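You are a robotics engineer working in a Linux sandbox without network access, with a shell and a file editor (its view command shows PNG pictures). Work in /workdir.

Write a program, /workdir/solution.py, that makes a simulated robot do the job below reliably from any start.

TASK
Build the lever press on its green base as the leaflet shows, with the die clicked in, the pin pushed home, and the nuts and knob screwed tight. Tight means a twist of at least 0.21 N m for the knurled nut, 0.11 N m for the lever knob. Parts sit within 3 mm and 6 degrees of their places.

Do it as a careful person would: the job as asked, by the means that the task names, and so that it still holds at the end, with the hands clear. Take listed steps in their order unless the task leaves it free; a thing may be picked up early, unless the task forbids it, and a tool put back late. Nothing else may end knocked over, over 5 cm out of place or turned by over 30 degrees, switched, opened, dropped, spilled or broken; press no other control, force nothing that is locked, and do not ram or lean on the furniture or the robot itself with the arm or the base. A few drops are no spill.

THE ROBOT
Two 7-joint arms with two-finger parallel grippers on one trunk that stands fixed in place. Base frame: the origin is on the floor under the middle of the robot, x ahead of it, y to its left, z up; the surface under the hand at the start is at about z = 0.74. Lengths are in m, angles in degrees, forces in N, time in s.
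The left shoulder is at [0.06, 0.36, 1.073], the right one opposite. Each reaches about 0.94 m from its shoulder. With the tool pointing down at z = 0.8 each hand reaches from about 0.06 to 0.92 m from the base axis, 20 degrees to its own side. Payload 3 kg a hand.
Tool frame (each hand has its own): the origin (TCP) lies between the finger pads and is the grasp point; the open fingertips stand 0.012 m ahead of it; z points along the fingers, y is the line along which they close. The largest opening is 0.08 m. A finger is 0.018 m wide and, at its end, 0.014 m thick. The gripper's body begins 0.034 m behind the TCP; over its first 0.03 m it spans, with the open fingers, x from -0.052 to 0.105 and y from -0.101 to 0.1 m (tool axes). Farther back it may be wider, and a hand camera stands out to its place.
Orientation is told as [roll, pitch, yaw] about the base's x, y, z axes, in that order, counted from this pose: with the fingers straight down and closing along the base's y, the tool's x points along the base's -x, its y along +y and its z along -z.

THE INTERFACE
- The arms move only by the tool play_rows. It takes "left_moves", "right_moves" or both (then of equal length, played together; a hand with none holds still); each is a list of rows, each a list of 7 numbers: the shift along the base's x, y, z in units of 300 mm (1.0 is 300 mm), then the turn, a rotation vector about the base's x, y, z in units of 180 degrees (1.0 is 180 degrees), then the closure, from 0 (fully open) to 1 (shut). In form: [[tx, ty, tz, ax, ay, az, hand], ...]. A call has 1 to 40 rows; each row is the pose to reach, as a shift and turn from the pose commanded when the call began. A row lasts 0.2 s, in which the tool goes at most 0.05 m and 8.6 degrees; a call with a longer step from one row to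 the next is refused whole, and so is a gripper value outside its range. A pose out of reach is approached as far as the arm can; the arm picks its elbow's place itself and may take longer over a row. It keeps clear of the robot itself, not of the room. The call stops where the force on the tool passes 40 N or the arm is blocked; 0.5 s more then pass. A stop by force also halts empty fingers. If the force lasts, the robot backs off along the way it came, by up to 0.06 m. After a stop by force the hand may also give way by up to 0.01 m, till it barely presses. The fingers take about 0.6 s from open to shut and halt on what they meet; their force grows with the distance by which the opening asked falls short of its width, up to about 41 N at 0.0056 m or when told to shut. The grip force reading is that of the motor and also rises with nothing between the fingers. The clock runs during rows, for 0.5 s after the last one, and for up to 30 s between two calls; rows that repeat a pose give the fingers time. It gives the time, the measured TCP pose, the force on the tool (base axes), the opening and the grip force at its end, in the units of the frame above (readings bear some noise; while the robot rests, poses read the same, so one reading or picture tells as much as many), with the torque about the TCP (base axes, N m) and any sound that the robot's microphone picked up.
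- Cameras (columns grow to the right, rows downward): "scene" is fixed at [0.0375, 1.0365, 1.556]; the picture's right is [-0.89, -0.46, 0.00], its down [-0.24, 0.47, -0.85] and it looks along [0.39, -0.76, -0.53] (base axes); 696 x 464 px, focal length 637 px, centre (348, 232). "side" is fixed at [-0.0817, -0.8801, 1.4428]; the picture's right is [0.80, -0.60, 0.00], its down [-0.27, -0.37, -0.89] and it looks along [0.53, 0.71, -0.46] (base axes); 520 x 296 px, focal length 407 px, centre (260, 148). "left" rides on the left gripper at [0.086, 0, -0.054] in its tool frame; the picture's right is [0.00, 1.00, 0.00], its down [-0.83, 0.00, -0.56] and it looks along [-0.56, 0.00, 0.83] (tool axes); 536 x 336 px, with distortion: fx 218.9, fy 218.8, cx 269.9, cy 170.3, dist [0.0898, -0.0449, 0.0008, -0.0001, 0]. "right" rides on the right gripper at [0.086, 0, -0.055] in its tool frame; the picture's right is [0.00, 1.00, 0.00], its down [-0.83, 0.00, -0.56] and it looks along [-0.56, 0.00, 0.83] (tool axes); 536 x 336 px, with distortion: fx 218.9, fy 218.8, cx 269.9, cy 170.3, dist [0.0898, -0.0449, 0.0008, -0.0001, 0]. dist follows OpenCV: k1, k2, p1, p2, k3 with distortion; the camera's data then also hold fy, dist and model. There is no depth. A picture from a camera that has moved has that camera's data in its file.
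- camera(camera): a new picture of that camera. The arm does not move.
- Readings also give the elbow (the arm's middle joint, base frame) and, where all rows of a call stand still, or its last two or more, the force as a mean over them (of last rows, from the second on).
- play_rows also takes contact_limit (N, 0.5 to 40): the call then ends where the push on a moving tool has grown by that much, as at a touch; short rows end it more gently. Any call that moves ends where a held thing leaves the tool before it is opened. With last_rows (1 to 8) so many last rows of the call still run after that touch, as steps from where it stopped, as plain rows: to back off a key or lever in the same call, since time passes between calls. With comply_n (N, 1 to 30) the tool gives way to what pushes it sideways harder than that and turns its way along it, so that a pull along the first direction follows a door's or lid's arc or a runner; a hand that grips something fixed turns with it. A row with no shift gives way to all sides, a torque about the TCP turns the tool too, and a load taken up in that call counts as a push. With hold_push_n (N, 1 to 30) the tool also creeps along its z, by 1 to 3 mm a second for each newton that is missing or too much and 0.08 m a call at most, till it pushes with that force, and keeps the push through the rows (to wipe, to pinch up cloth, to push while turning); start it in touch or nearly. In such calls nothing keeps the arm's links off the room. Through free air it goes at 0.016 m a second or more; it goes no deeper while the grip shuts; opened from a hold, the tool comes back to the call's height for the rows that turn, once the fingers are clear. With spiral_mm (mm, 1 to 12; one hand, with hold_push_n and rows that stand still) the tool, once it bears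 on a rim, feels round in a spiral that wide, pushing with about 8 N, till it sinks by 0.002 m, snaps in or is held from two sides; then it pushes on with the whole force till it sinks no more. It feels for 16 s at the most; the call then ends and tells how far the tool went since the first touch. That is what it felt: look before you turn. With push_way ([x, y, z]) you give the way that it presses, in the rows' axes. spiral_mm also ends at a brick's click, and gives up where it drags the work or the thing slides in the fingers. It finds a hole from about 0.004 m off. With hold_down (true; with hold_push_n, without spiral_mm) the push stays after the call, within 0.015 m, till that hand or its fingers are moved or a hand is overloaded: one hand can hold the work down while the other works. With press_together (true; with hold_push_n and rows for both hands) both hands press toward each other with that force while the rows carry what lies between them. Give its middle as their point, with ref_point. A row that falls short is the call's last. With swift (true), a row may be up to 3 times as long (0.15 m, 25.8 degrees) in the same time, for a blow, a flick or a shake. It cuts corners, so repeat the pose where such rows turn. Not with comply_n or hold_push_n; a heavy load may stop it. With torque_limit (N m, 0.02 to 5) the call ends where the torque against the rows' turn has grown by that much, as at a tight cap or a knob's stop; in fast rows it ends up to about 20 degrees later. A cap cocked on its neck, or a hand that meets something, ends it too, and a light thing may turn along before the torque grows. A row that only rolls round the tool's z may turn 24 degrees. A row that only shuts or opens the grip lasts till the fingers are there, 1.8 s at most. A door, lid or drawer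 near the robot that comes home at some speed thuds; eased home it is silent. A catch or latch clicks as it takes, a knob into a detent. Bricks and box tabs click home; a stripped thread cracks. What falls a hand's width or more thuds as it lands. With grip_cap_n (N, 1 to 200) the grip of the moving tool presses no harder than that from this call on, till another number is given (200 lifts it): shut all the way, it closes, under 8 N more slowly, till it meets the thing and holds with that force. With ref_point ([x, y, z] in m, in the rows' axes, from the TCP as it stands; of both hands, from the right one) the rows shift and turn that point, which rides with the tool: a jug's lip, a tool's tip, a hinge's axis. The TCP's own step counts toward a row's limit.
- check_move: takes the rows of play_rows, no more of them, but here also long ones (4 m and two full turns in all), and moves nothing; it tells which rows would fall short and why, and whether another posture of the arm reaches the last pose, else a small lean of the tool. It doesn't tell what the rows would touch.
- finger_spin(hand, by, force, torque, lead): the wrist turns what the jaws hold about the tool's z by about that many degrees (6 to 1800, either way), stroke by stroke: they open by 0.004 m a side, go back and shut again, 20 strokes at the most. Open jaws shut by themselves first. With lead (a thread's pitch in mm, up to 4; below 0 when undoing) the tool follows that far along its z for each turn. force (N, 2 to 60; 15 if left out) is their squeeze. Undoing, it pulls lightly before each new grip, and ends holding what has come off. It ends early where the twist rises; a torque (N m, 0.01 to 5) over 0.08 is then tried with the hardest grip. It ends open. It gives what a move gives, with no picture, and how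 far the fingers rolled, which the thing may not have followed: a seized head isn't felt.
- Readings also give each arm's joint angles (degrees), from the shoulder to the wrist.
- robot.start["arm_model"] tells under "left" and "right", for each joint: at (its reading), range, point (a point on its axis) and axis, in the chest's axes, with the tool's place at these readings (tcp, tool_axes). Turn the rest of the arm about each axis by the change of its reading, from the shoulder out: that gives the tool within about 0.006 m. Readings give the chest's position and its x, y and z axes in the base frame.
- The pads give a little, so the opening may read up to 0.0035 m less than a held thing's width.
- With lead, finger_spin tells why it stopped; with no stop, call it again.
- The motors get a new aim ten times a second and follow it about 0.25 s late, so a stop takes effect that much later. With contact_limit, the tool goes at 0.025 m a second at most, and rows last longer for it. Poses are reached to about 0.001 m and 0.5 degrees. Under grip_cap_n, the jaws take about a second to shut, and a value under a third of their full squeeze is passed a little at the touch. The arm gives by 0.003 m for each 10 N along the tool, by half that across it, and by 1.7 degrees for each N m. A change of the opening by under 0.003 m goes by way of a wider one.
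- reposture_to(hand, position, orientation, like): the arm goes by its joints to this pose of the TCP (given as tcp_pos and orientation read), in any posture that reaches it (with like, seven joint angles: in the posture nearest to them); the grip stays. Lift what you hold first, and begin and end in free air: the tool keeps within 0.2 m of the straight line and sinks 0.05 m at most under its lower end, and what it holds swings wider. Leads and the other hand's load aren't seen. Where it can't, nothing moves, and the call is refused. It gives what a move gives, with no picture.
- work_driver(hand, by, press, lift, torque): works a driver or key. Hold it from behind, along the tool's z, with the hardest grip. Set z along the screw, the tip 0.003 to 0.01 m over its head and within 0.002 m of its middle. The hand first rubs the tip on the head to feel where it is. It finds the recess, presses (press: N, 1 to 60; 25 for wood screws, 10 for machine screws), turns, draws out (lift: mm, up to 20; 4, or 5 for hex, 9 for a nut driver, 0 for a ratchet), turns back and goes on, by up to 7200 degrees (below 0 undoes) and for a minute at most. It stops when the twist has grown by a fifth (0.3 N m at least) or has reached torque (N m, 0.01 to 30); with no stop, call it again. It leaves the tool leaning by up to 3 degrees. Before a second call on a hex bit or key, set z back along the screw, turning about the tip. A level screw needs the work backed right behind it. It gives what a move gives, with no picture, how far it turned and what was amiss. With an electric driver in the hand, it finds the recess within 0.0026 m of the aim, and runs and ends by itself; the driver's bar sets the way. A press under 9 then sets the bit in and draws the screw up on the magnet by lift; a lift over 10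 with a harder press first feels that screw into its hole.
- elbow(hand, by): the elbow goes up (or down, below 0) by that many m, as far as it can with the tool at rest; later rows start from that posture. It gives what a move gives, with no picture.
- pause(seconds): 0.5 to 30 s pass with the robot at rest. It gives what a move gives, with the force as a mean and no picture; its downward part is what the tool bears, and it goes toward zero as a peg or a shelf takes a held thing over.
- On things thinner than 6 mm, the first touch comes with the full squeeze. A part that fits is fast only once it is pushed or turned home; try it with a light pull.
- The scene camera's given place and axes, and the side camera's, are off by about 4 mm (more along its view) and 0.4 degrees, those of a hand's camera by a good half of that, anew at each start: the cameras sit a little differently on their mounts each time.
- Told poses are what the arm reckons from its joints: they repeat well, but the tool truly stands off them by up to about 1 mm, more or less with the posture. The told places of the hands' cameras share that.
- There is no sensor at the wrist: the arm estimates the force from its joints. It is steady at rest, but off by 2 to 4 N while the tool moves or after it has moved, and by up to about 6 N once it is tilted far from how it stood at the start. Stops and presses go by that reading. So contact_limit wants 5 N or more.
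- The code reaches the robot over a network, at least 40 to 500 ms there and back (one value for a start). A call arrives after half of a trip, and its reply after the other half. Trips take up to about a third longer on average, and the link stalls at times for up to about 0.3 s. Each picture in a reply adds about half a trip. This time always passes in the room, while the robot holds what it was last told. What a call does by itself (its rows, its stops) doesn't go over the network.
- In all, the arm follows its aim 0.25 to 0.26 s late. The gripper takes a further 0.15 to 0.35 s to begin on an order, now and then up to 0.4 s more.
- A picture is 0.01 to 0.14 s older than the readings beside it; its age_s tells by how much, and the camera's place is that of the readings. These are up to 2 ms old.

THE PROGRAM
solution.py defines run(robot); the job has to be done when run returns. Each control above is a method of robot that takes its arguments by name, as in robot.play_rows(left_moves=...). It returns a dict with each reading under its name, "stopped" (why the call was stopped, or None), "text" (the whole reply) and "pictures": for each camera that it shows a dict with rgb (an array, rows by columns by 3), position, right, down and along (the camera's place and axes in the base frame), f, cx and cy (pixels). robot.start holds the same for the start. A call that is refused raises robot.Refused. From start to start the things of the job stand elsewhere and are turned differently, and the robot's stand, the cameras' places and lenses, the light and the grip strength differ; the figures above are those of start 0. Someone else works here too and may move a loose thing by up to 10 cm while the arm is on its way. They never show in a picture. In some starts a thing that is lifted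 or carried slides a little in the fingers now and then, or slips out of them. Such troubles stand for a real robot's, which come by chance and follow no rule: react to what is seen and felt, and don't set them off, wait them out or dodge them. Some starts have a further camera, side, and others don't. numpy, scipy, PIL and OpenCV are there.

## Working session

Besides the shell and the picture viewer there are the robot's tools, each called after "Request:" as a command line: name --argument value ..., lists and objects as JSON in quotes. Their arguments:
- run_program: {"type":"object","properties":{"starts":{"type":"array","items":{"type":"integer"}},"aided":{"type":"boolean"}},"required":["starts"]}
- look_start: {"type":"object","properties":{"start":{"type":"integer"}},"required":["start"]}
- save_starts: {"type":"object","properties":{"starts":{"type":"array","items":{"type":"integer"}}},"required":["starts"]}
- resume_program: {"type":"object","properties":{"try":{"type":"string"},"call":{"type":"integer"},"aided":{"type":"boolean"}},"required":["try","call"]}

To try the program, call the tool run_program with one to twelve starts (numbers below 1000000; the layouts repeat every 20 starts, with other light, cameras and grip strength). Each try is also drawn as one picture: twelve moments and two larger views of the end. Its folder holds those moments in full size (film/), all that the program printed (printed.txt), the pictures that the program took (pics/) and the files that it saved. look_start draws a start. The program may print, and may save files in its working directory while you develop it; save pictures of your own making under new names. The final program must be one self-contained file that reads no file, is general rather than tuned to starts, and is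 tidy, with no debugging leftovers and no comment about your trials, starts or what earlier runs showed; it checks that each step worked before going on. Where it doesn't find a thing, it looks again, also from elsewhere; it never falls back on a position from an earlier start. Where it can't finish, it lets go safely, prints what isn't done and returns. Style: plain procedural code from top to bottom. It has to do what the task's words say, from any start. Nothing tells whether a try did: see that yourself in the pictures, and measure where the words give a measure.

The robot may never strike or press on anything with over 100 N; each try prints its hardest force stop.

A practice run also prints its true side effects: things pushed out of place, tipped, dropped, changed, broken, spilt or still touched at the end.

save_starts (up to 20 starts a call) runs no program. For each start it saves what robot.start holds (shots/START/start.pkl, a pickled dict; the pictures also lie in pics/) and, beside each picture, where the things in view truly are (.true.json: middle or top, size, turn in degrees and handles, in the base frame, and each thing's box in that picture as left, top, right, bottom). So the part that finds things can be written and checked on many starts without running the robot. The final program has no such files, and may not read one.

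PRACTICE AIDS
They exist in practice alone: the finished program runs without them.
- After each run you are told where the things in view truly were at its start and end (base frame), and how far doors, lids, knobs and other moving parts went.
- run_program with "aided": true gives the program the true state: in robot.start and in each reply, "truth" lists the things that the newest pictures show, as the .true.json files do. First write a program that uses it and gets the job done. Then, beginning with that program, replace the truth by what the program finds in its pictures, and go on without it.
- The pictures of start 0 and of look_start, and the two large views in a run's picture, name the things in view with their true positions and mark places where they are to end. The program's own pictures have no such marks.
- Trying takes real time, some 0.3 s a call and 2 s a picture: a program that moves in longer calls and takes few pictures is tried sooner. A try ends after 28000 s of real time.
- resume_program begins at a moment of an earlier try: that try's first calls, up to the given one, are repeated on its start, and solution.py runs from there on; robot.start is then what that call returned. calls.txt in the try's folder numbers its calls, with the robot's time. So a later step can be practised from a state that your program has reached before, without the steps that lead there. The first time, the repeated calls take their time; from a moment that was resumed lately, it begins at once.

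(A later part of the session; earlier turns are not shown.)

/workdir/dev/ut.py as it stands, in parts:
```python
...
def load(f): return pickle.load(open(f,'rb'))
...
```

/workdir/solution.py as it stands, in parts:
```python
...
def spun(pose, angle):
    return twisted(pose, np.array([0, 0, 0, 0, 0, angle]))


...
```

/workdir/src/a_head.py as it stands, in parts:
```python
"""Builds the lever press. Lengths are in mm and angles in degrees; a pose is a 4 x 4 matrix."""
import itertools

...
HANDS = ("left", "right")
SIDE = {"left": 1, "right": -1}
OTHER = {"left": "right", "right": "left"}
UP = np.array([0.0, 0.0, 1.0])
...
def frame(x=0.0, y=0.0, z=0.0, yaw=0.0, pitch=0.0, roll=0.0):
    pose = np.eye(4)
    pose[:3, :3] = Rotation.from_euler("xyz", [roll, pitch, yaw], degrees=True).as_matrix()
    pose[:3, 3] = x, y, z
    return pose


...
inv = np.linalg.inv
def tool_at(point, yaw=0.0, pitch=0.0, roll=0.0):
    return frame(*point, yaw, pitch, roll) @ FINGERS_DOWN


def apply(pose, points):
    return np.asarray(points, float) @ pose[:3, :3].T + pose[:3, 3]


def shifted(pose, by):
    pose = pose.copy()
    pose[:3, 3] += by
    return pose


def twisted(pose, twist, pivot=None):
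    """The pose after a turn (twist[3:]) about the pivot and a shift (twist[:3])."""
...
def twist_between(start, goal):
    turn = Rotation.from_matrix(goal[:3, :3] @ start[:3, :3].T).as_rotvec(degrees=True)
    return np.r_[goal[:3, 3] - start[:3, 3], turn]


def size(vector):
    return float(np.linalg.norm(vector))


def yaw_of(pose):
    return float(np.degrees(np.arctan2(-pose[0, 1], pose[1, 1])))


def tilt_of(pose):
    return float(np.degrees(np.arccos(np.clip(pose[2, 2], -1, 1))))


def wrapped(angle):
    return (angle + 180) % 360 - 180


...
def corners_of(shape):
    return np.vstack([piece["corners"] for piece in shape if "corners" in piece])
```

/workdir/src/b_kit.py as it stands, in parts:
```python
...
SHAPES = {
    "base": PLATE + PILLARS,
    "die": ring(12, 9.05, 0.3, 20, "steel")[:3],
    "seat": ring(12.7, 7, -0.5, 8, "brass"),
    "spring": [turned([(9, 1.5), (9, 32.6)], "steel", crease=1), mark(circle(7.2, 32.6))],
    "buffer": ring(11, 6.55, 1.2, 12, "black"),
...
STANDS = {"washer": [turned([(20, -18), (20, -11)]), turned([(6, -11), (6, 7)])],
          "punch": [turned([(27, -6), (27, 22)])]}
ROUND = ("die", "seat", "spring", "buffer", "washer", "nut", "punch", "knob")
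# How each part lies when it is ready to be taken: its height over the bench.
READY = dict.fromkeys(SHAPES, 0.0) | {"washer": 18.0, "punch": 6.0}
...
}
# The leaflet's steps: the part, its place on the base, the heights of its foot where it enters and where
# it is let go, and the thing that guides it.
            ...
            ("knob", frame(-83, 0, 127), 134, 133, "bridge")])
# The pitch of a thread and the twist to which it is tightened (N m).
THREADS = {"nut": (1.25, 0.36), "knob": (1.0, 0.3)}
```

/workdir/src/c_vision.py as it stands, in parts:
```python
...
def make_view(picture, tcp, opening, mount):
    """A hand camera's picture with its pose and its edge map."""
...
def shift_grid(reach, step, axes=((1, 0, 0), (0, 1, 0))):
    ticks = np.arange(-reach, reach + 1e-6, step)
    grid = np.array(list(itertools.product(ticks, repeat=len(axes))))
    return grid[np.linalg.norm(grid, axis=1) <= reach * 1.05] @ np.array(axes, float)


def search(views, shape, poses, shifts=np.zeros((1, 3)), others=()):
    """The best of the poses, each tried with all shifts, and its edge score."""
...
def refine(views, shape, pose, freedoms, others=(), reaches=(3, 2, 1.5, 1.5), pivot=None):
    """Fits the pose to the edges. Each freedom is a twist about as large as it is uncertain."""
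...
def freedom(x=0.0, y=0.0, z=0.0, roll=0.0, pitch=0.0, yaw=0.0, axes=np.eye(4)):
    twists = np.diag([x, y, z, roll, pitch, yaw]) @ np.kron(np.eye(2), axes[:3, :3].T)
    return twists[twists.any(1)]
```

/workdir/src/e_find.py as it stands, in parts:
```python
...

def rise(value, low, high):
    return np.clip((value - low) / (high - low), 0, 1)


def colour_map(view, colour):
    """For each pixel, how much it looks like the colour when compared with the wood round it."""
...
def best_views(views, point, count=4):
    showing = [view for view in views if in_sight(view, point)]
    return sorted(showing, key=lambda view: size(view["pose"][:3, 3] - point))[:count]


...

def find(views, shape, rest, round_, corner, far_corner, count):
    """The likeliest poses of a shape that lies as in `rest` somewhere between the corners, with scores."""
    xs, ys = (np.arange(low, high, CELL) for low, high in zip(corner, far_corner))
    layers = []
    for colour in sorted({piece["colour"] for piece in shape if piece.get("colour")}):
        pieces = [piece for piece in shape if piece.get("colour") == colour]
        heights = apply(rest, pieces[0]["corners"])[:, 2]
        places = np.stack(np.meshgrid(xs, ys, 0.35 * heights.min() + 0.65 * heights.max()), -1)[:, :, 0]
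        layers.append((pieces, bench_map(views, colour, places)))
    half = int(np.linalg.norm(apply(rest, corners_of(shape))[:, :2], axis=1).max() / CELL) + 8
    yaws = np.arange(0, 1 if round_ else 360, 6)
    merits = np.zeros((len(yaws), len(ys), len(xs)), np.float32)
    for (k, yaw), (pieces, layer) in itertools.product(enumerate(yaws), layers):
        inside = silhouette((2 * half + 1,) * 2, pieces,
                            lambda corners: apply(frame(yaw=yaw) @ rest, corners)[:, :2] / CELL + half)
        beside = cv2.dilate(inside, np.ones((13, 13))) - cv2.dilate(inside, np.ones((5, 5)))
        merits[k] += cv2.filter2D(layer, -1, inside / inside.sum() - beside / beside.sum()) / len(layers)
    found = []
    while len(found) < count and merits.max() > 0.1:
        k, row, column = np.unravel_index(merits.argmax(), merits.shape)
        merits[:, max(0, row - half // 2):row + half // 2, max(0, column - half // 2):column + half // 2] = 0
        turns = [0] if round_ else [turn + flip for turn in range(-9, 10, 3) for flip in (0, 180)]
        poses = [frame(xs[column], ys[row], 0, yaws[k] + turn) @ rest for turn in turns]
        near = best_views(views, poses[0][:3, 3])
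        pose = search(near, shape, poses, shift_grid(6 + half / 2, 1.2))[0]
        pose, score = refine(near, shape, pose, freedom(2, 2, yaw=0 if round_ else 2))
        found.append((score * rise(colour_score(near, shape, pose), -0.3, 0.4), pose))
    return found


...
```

View /workdir/v/a.png

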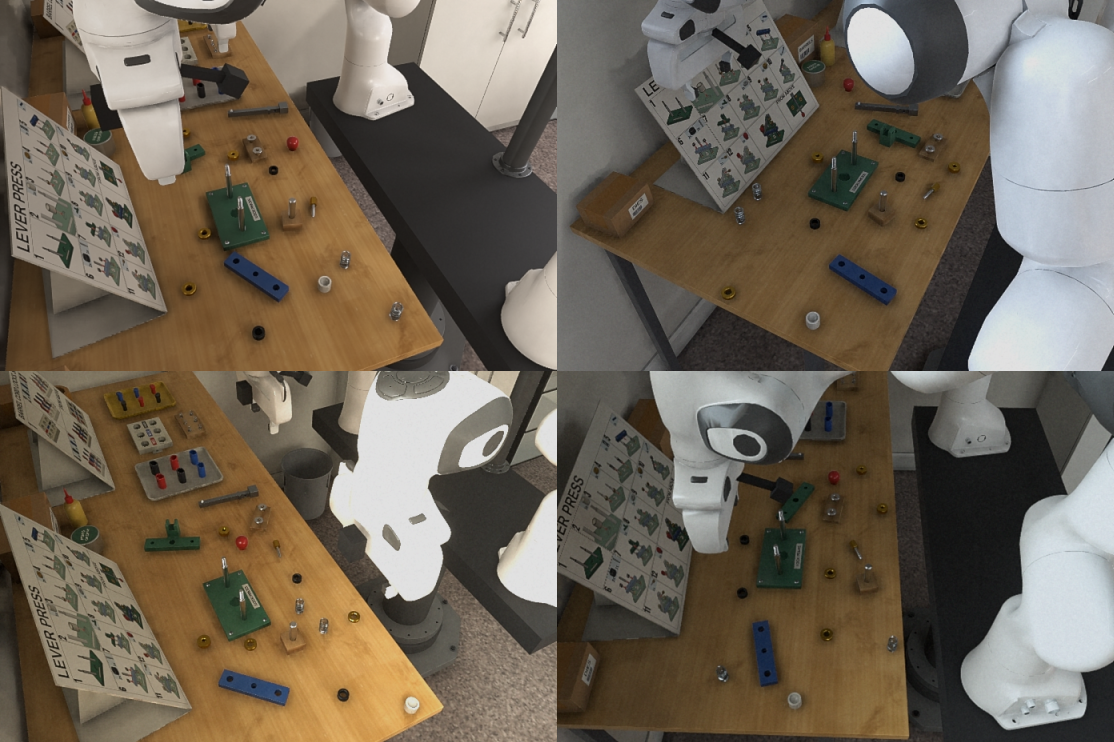

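```bash
cd /workdir && cp -r src /tmp/src_v1 && python - <<'EOF'
s=open('src/a_head.py').read()
s=s.replace('''def wrapped(angle):
    return (angle + 180) % 360 - 180
''','''def spun(pose, angle, pivot=None):
    return twisted(pose, np.array([0, 0, 0, 0, 0, angle]), pivot)


def wrapped(angle):
    return (angle + 180) % 360 - 180


def rise(value, low, high):
    """0 at low, 1 at high."""
    return np.clip((value - low) / (high - low), 0, 1)


def first(items):
    return items[0]
''')
s=s.rstrip('\n')+'''


def middle_of(shape, pose):
    corners = corners_of(shape)
    return apply(pose, (corners.min(0) + corners.max(0)) / 2)


def points_of(shape, pose, spacing=3):
    points = apply(pose, np.vstack([piece["edges"][:, :3] for piece in shape if "corners" in piece]))
    return points[np.unique((points / spacing).round(), axis=0, return_index=True)[1]]


'''
open('src/a_head.py','w').write(s)

s=open('src/b_kit.py').read()
a=s.index('# How each part lies'); b=s.index("# The leaflet's steps")
s=s[:a]+'''REVERSIBLE = ("seat", "spring", "buffer", "washer", "bar")
# How high over the bench the parts on stands are.
ON_STAND = {"washer": 18.0, "punch": 6.0}
# How a part can lie: pitch, roll and its rank, which is the number of new grips it takes to stand it up.
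RESTS = dict.fromkeys(ROUND, [(0, 0, 0), (90, 0, 1)]) | {
    "die": [(0, 0, 0), (90, 0, 1), (180, 0, 2)],
    "nut": [(0, 0, 0), (90, 0, 1), (180, 0, 2)],
    "bar": [(0, 0, 0), (0, 90, 1), (90, 0, 2)],
    "bridge": [(0, 0, 0), (-90, 0, 1), (-138.3, 0, 1), (90, 0, 1), (60, 90, 2), (60, -90, 2)],
    "lever": [(0, 0, 0), (90, 0, 1), (-3.2, 90, 2), (-3.2, -90, 2), (0, 180, 2)],
    "pin": [(0, 0, 0), (0, 90, 1)],
}
# Where the tool holds a part, and the width between the pads. The first grip is the one for fitting it.
GRIPS = {kind: [(tool_at((0, 0, height)), width)] for kind, height, width in (
    ("die", 21, 24), ("seat", 13, 25.4), ("spring", 26, 18), ("buffer", 13.5, 22), ("washer", 7, 21.7),
    ("nut", 17, 27.4), ("punch", 54, 14), ("knob", 23, 30))} | {
    "bar": [(tool_at((0, y, 15), 90), 32) for y in (0, 22, -22)] + [(tool_at((0, 22, 7), roll=90), 14)],
    "bridge": [(tool_at((34, 0, 40)), 28), (tool_at((0, 27, 19), 90), 32), (tool_at((0, -27, 19), 90), 32),
               (tool_at((-3, 0, 7), roll=90), 14)],
    "lever": [(tool_at((x, 0, 13.5)), 12) for x in (12, -10, 45)] + [(tool_at((-10, 0, 7), roll=90), 14)],
    "pin": [(tool_at((0, -2, 13), 90), 16)],
}
'''+s[b:]
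s=s.replace('''# The pitch of a thread and the twist to which it is tightened (N m).
THREADS = {"nut": (1.25, 0.36), "knob": (1.0, 0.3)}''','''# The pitch of a thread, and the twist to which it is tightened (N m) where the grip is strong enough.
THREADS = {"nut": (1.25, 0.36), "knob": (1.0, 0.3)}''')
open('src/b_kit.py','w').write(s)

s=open('src/e_find.py').read()
s=s.replace('''def rise(value, low, high):
    return np.clip((value - low) / (high - low), 0, 1)


''','')
s=s.replace('''        turns = [0] if round_ else [turn + flip for turn in range(-9, 10, 3) for flip in (0, 180)]
        poses = [frame(xs[column], ys[row], 0, yaws[k] + turn) @ rest for turn in turns]
        near = best_views(views, poses[0][:3, 3])
        pose = search(near, shape, poses, shift_grid(6 + half / 2, 1.2))[0]
        pose, score = refine(near, shape, pose, freedom(2, 2, yaw=0 if round_ else 2))
''','''        poses = [frame(xs[column], ys[row], 0, yaws[k] + turn) @ rest for turn in turns]
        near = best_views(views, middle_of(shape, poses[0]))
        pose = search(near, shape, poses, shift_grid(6 + half / 2, 1.2))[0]
        pose, score = refine(near, shape, pose, freedom(2, 2, yaw=2 * (len(turns) > 1)))
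''')
s=s.replace('''def find(views, shape, rest, round_, corner, far_corner, count):
    """The likeliest poses of a shape that lies as in `rest` somewhere between the corners, with scores."""
''','''def stands_round(kind, pose):
    return kind in ROUND and abs(pose[2, 2]) > 0.99


def visible_shape(kind, pose):
    return SHAPES[kind][:2] if kind == "punch" and stands_round(kind, pose) else SHAPES[kind]


def doubtful_turns(kind, pose):
    """The turns about the upright between which a patch of colour does not decide."""
    if stands_round(kind, pose):
        return [0]
    if np.ptp(apply(pose, corners_of(SHAPES[kind]))[:, :2], axis=0).max() < 45:
        return range(0, 360, 12)
    return [turn + flip for turn in range(-9, 10, 3) for flip in (0, 180)]


def resting(kind, pitch, roll, lean=0.0):
    """The part turned so, with its long side along x, its middle over the origin and its lowest point at z = 0."""
    corners, pose = corners_of(SHAPES[kind]), frame(pitch=pitch, roll=roll)
    length, width, _ = np.ptp(apply(pose, corners), axis=0)
    pose = frame(pitch=lean) @ frame(yaw=90 * (width > length and kind not in ROUND)) @ pose
    lowest = apply(pose, corners)[:, 2].min() if pitch or roll or lean else 0
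    return shifted(pose, -np.r_[middle_of(SHAPES[kind], pose)[:2], lowest])


def find(views, kind, rest, corner, far_corner, count):
    """The likeliest poses of a thing that lies as in `rest` somewhere between the corners, with scores."""
    shape, turns = visible_shape(kind, rest), doubtful_turns(kind, rest)
''')
s=s.replace("yaws = np.arange(0, 1 if round_ else 360, 6)","yaws = np.arange(0, 360 if len(turns) > 1 else 1, 6)")
open('src/e_find.py','w').write(s)
EOF
cat > src/f_robot.py <<'EOF'
# ---------------------------------------------------------------- the robot

SHOULDER = {"left": np.array([60.0, 360.0, 1073.0]), "right": np.array([60.0, -360.0, 1073.0])}
# The hand above its fingers, as boxes in the tool frame: x from, x to, half width, lower end.
HAND_BOXES = [(-21, 21, 102, -34), (-26, 26, 103, -50), (-32, 32, 104, -76), (66, 106, 16, -35),
              (20, 70, 9, -55), (-53, -20, 11, -45), (-50, 50, 50, -100)]
HAND_POINTS = np.array([(x, y, end) for low, high, half, end in HAND_BOXES for x in np.linspace(low, high, 3)
                        for y in np.linspace(-half, half, half // 12 + 2)])
WRIST_RADIUS = 65.0
FINGERTIP = 12.3
WIDE = 80.0
ROW_UNITS = np.repeat([300.0, 180.0], 3)
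state = {}


class Mishap(Exception):
    """Something did not go as it should."""


def call(control, **arguments):
    try:
        reply = getattr(state["robot"], control)(**arguments)
    except state["robot"].Refused as refusal:
        raise Mishap(f"the robot refused: {refusal}") from None
    state["readings"].update(reply)
    state["heard"] += " ".join(line for line in reply["text"].splitlines() if "heard" in line)
    return reply


def tool(hand):
    roll, pitch, yaw = state["readings"][hand + "_orientation"]
    return tool_at(np.array(state["readings"][hand + "_tcp_pos"]) * 1000, yaw, pitch, roll)


def opening(hand):
    return state["readings"][hand + "_grip_width"] * 1000


def wrist_turn(hand, pose):
    """How far the last joint stands from the middle of its range at this pose."""
    x, y, _ = pose[:3, 3] - SHOULDER[hand]
    return wrapped(yaw_of(pose) - np.degrees(np.arctan2(y, x)) + 45 * SIDE[hand])


def stretch(hand, pose):
    """The distance from the shoulder to the wrist at this pose."""
    shoulder = (SHOULDER[hand] - pose[:3, 3]) @ pose[:3, :3]
    return float(np.hypot(size(shoulder[:2]) - 88, shoulder[2] + 207))


def lowest_wrist(pose):
    """Where the wrist is at this pose if it hangs as low as it can."""
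    return apply(pose, np.r_[-88 * pose[2, :2] / max(size(pose[2, :2]), 0.1), -207])


def hand_points(pose, width):
    tips = list(itertools.product((-9, 9), (-width / 2 - 14, width / 2 + 14), [FINGERTIP]))
    return apply(pose, tips), np.vstack([apply(pose, HAND_POINTS), lowest_wrist(pose) - UP * WRIST_RADIUS])


def above(pose, floor, width=WIDE):
    """The pose, raised as far as the hand needs to stay over the floor."""
    tips, body = hand_points(pose, width)
    return shifted(pose, UP * max(0.0, floor + 0.7 - tips[:, 2].min(), floor + 5 - body[:, 2].min()))


def raised(pose):
    return above(pose, state["bench"] + 192)


def way(hand, stations, step=45.0, turn=8.0, least=1):
    """Poses on straight lines through the stations, with the wrist turning inside its range."""
    poses = []
    for start, goal in zip(stations, stations[1:]):
        heading = [yaw_of(pose) - wrist_turn(hand, pose) for pose in (start, goal)]
        spin = wrapped(heading[1] - heading[0]) + wrist_turn(hand, goal) - wrist_turn(hand, start)
        rest = twist_between(start, spun(goal, -spin))
        count = max(least, int(max(size(rest[:3]) / step, (abs(spin) + size(rest[3:])) / turn)) + 1)
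        poses += [spun(twisted(start, rest * k / count), spin * k / count) for k in range(1, count + 1)]
    return poses


def rows_of(hand, poses):
    closure = float(np.clip(1 - state["jaws"][hand] / WIDE, 0, 1))
    return [[*map(float, twist_between(state["aim"][hand], pose) / ROW_UNITS), closure] for pose in poses]


def play(hand, poses, **options):
    reply = call("play_rows", **{hand + "_moves": rows_of(hand, poses)}, **options)
    gave_way = reply["stopped"] or "hold_push_n" in options or "out of reach" in reply["text"]
    state["aim"][hand] = tool(hand) if gave_way else poses[-1]
    if state["load"] and state["load"]["hand"] == hand and opening(hand) < state["load"]["grip"]["width"] - 6:
        raise Mishap(f"the {state['load']['thing']['kind']} slipped out of the fingers")
    return reply


def move(hand, *goals, step=45.0, **options):
    """Moves through the goals. Tells whether it was stopped on the way."""
    poses = way(hand, [state["aim"][hand], *goals], step)
    for k in range(0, len(poses), 20):
        if play(hand, poses[k:k + 20] + poses[-1:] * (k + 20 >= len(poses)), **options)["stopped"]:
            return True
    return False


def move_freely(hand, *goals, **options):
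    """A move through free air, after which the readings tell what pose is commanded."""
    for _ in range(3):
        if move(hand, *goals, **options):
            raise Mishap(f"the {hand} hand was stopped")
        miss = twist_between(goals[-1], tool(hand))
        if size(miss[:3]) < 1.5 and size(miss[3:]) < 0.8:
            state["aim"][hand] = twisted(goals[-1], 0.35 * miss)
            return
        state["aim"][hand], goals = tool(hand), goals[-1:]
    raise Mishap(f"the {hand} hand fell short of its goal")


def park(hand):
    """Takes the hand aside, and gives an arm that has wound itself up its plain posture again."""
    rest = tool_at((520, 560 * SIDE[hand], state["bench"] + 330), -20 * SIDE[hand])
    if size(twist_between(rest, tool(hand))) > 10:
        move(hand, raised(state["aim"][hand]), rest)
        state["aim"][hand] = tool(hand)
    if size(twist_between(rest, tool(hand))[:3]) > 80:
        raise Mishap(f"the {hand} hand cannot get out of the way")
    if wound_up(hand):
        with contextlib.suppress(Mishap):
            call("reposture_to", hand=hand, position=list(rest[:3, 3] / 1000), orientation=[0, 0, yaw_of(rest)],
                 like=[-23, -5, 0, 128, 0, 57, -43])
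        state["aim"][hand] = tool(hand)


def wound_up(hand):
    return np.abs(state["readings"][hand + "_joint angles"][2:5:2]).max() > 60


def travel(hand, goal):
    park(OTHER[hand])
    move_freely(hand, raised(state["aim"][hand]), raised(goal), goal)


def reachable(hand, *stations):
    poses = way(hand, [state["aim"][hand], raised(state["aim"][hand]), raised(stations[0]), *stations], 1000, 60)
    try:
        return "short" not in state["robot"].check_move(**{hand + "_moves": rows_of(hand, poses)})["text"]
    except state["robot"].Refused:
        return False


def jaws(hand, width):
    state["jaws"][hand] = width
    play(hand, [state["aim"][hand]] * 2)


def look(hand):
    picture = call("camera", camera=hand)["pictures"][hand]
    return make_view(picture, tool(hand)[:3, 3], opening(hand), state["mount"][hand])


EOF
sed -i 's/^import itertools/import contextlib\nimport itertools/' src/a_head.py
cat > src/g_plan.py <<'EOF'
# ---------------------------------------------------------------- choosing hands, grips and ways

# The grips to choose from, the plainest first: pitches about the closing line, rolls across it, extra opening.
STRAIGHT = [0], [0], [13]
GRIP_CHOICES = [STRAIGHT, (range(-180, 180, 6), [0], [13]), (range(-180, 180, 6), [0, 6, -6], [13, 5])]


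def scenery(but=None):
    """The shapes and poses of all known things."""
    stands = [(STANDS[thing["kind"]], thing["pose"]) for thing in state["things"] if thing["on stand"]]
    things = [(SHAPES[thing["kind"]], thing["pose"]) for thing in state["things"] if thing is not but]
    return things + stands + state["stands"]


def obstacles(but=None):
    points = [points_of(*item) for item in scenery(but)]
    points.append(apply(state["base"], list(itertools.product(range(-45, 46, 6), range(-78, 79, 6), [14]))))
    if state["leaflet"] is not None:
        sheet = list(itertools.product([-3], range(-220, 221, 8), range(0, 310, 6)))
        points.append(apply(state["leaflet"] @ frame(pitch=28), sheet))
    return np.vstack(points)


def gaps(pose, width, points):
    """The room round each part of the hand, on its way in along its own axis."""
    near = points[np.abs(points[:, :2] - apply(pose, (0, 0, -80))[:2]).max(1) < 190]
    x, y, z = ((near - pose[:3, 3]) @ pose[:3, :3]).T
    y = np.abs(y)
    boxes = [(low, high, -half, half, end) for low, high, half, end in HAND_BOXES]
    boxes += [(-10, 10, width / 2, width / 2 + thick, end) for thick, end in ((15, FINGERTIP), (21, -7), (28, -15))]
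    room = [np.maximum.reduce([x0 - x, x - x1, y0 - y, y - y1, z - end]) for x0, x1, y0, y1, end in boxes]
    room.append(np.linalg.norm(near - lowest_wrist(pose), axis=1) - WRIST_RADIUS)
    return np.min(room, axis=1, initial=99)


def awkwardness(hand, pose, width, points):
    length, turn, lean = stretch(hand, pose), abs(wrist_turn(hand, pose)), 180 - tilt_of(pose)
    if length > 704 or turn > 158:
        return np.inf
    room = gaps(pose, width, points)
    if room.min() < -0.5:
        return np.inf
    behind = apply(inv(state["base"]) @ pose, HAND_POINTS)[:, 0].max()
    return ((turn / 110) ** 2 + (yaw_of(pose) / 150) ** 2 + 2 * rise(length, 660, 704) + 4 * rise(length, 260, 160)
            + (3 * rise(room, 16, 0) ** 2 + 4 * rise(room, 3, 0)).sum() + 4 * rise(behind, 210, 280)
            + min(lean, 18) / 8 + lean / 30)


def likenesses(kind, pose):
    """The poses in which the part looks the same."""
    if stands_round(kind, pose):
        return [pose @ frame(yaw=yaw) for yaw in range(2, 360, 6)]
    poses = [pose, pose @ frame(yaw=180)] if kind == "bar" else [pose]
    if kind in REVERSIBLE and tilt_of(pose) > 45:
        poses += [like @ frame(z=2 * middle_of(SHAPES[kind], np.eye(4))[2], pitch=180) for like in poses]
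    return poses


def grips_of(kind, pose, choices, count=1):
    """The grips that come from above and keep the hand clear of the part itself."""
    own, grips, likes = points_of(SHAPES[kind], np.eye(4)), [], likenesses(kind, pose)[:4]
    flips = [0] if stands_round(kind, pose) else [0, 180]
    for (k, (plain, width)), flip, pitch, roll, extra in itertools.product(enumerate(GRIPS[kind][:count]), flips, *choices):
        square = plain @ frame(yaw=flip, pitch=pitch)
        if max(tilt_of(like @ square) for like in likes) > 112 and gaps(square, width + 5, own).min() > 1:
            grips.append({"square": square, "pose": square @ frame(roll=roll), "width": width, "open": width + extra,
                          "cost": 2 * bool(k) + 4 * bool(roll) + (13 - extra) / 2})
    return grips


def transfers(thing, targets, grips, points):
    """The ways to bring a part to one of the targets (pose, cost), the easiest first."""
    kind, ways = thing["kind"], []
    foot = apply(thing["pose"], corners_of(SHAPES[kind]))[:, 2].min()
    floor = foot if foot > state["bench"] + 4 and not thing["on stand"] else state["bench"]
    for hand, grip in itertools.product(HANDS, grips):
        picks, puts = [], []
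        for like in likenesses(kind, thing["pose"]):
            pick = above(like @ grip["pose"], floor, grip["open"])
            if hand_points(pick, 0)[0][:, 2].min() < max(floor + 6, (like @ grip["pose"])[2, 3] - 8):
                shunned = sum(6 * rise(size(twist_between(pick, bad)), 30, 10) for bad in state["shunned"])
                picks.append((awkwardness(hand, pick, grip["open"], points) + shunned + grip["cost"], like, pick))
        picks.sort(key=first)
        if not picks or picks[0][0] >= min((item["cost"] + 5 for item in ways), default=np.inf):
            continue
        for target, cost in targets:
            if tilt_of(target @ grip["square"]) > 112:
                put = above(target @ grip["square"], state["bench"], grip["width"] + 6)
                fall = put[2, 3] - (target @ grip["square"])[2, 3]
                if fall < 40:
                    puts.append((awkwardness(hand, put, grip["width"] + 6, points) + fall / 5 + cost, target, put))
        for (pick_cost, like, pick), (put_cost, target, put) in itertools.product(picks[:19:6], sorted(puts, key=first)[:5:4]):
            ways.append({"cost": pick_cost + put_cost, "thing": thing, "hand": hand, "grip": grip, "like": like,
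                         "floor": floor, "pick": pick, "target": target, "put": put})
    return sorted((item for item in ways if item["cost"] < np.inf), key=lambda item: item["cost"])


def backed_off(pose, distance):
    return pose @ frame(z=-distance)


def first_in_reach(ways):
    for item in sorted(ways, key=lambda item: item["cost"])[:30]:
        park(OTHER[item["hand"]])
        pick, put = item["pick"], item["put"]
        if reachable(item["hand"], backed_off(pick, 100), pick, shifted(pick, UP * 100), shifted(put, UP * 60), put):
            return item
    return None


def inset(places):
    """How far the places are inside the part of the bench that the kit covered at the start."""
    sides = ConvexHull(state["worktop"]).equations
    return -(places @ sides[:, :2].T + sides[:, 2]).max(1)


def bench_poses(kind, rest, points, near, count):
    """Poses on free places of the bench for a part that lies as in `rest`, the nearest first."""
    tree, body = KDTree(points[:, :2]), points_of(SHAPES[kind], rest)
    radius = np.linalg.norm(body[:, :2], axis=1).max()
    low, high = state["worktop"].min(0), state["worktop"].max(0)
    grid = np.array(list(itertools.product(*(np.arange(a, b, 12.0) for a, b in zip(low, high)))))
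    room = np.where(inset(grid) > max(radius / 2, 25), tree.query(grid)[0] - radius, -99)
    cost = np.linalg.norm(grid - near[:2], axis=1) + 250 * rise(room, 45, 10) + 1e6 * (room < -radius / 2)
    poses = []
    for _ in range(count):
        if cost.min() < 1e6:
            spot = grid[cost.argmin()]
            cost[np.linalg.norm(grid - spot, axis=1) < 50] = 1e6
            poses += [frame(*spot, state["bench"], yaw) for yaw in range(0, 1 if stands_round(kind, rest) else 360, 30)]
    return [pose @ rest for pose in poses if tree.query(apply(pose, body)[:, :2])[0].min() > 12]


def low_way(load, start, goal):
    """Stations that keep the held part low and over bare bench, so that a fall does it little harm."""
    hand, points = load["hand"], obstacles(load["thing"])
    origin = state["base"][:2, 3] - 1000

    def cells(places):
        return tuple(np.clip((places[:, :2] - origin) / 4, 0, 499).astype(int).T)

    relief = np.full((500, 500), state["bench"], np.float32)
    np.maximum.at(relief, cells(points), points[:, 2])
    relief = cv2.dilate(relief, cv2.getStructuringElement(cv2.MORPH_ELLIPSE, (9, 9)))
    part = points_of(SHAPES[load["thing"]["kind"]], load["held"], 6)
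    arcs = []
    for bulge in shift_grid(200, 40):
        count = int((size((goal - start)[:2, 3]) + 2 * size(bulge)) / 24) + 1
        poses = [start] + way(hand, [start, goal], 1000, least=count)
        poses = [shifted(pose, bulge * np.sin(np.pi * k / (len(poses) - 1))) for k, pose in enumerate(poses)]
        heights, cost = [], 50 * (inset(np.array(poses)[:, :2, 3]) < 5).sum()
        for pose in poses:
            held = apply(pose, part)
            body = np.vstack([held, *hand_points(pose, load["grip"]["width"])])
            lift = (relief[cells(body)] + 12 - body[:, 2]).max()
            length = stretch(hand, shifted(pose, UP * lift))
            heights.append(pose[2, 3] + lift)
            cost += (1 + (held[:, 2].min() + lift - state["bench"]) / 20 + 5 * (relief[cells(held)].max() > state["bench"] + 1)
                     + 30 * (length > 698) + 10 * rise(length, 330, 200))
        heights[0], heights[-1] = max(heights[0], start[2, 3]), max(heights[-1], goal[2, 3])
        arcs.append((cost, poses, heights))
    _, poses, heights = min(arcs, key=first)
    stations = []
    for k in range(len(poses) - 1):
        level = max(heights[k:k + 2])
        ends = [shifted(pose, UP * (level - pose[2, 3])) for pose in poses[k:k + 2]]
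        stations += ends[1:] if stations and abs(level - stations[-1][2, 3]) < 4 else ends
    return stations


EOF
```

```text
(no output)
```

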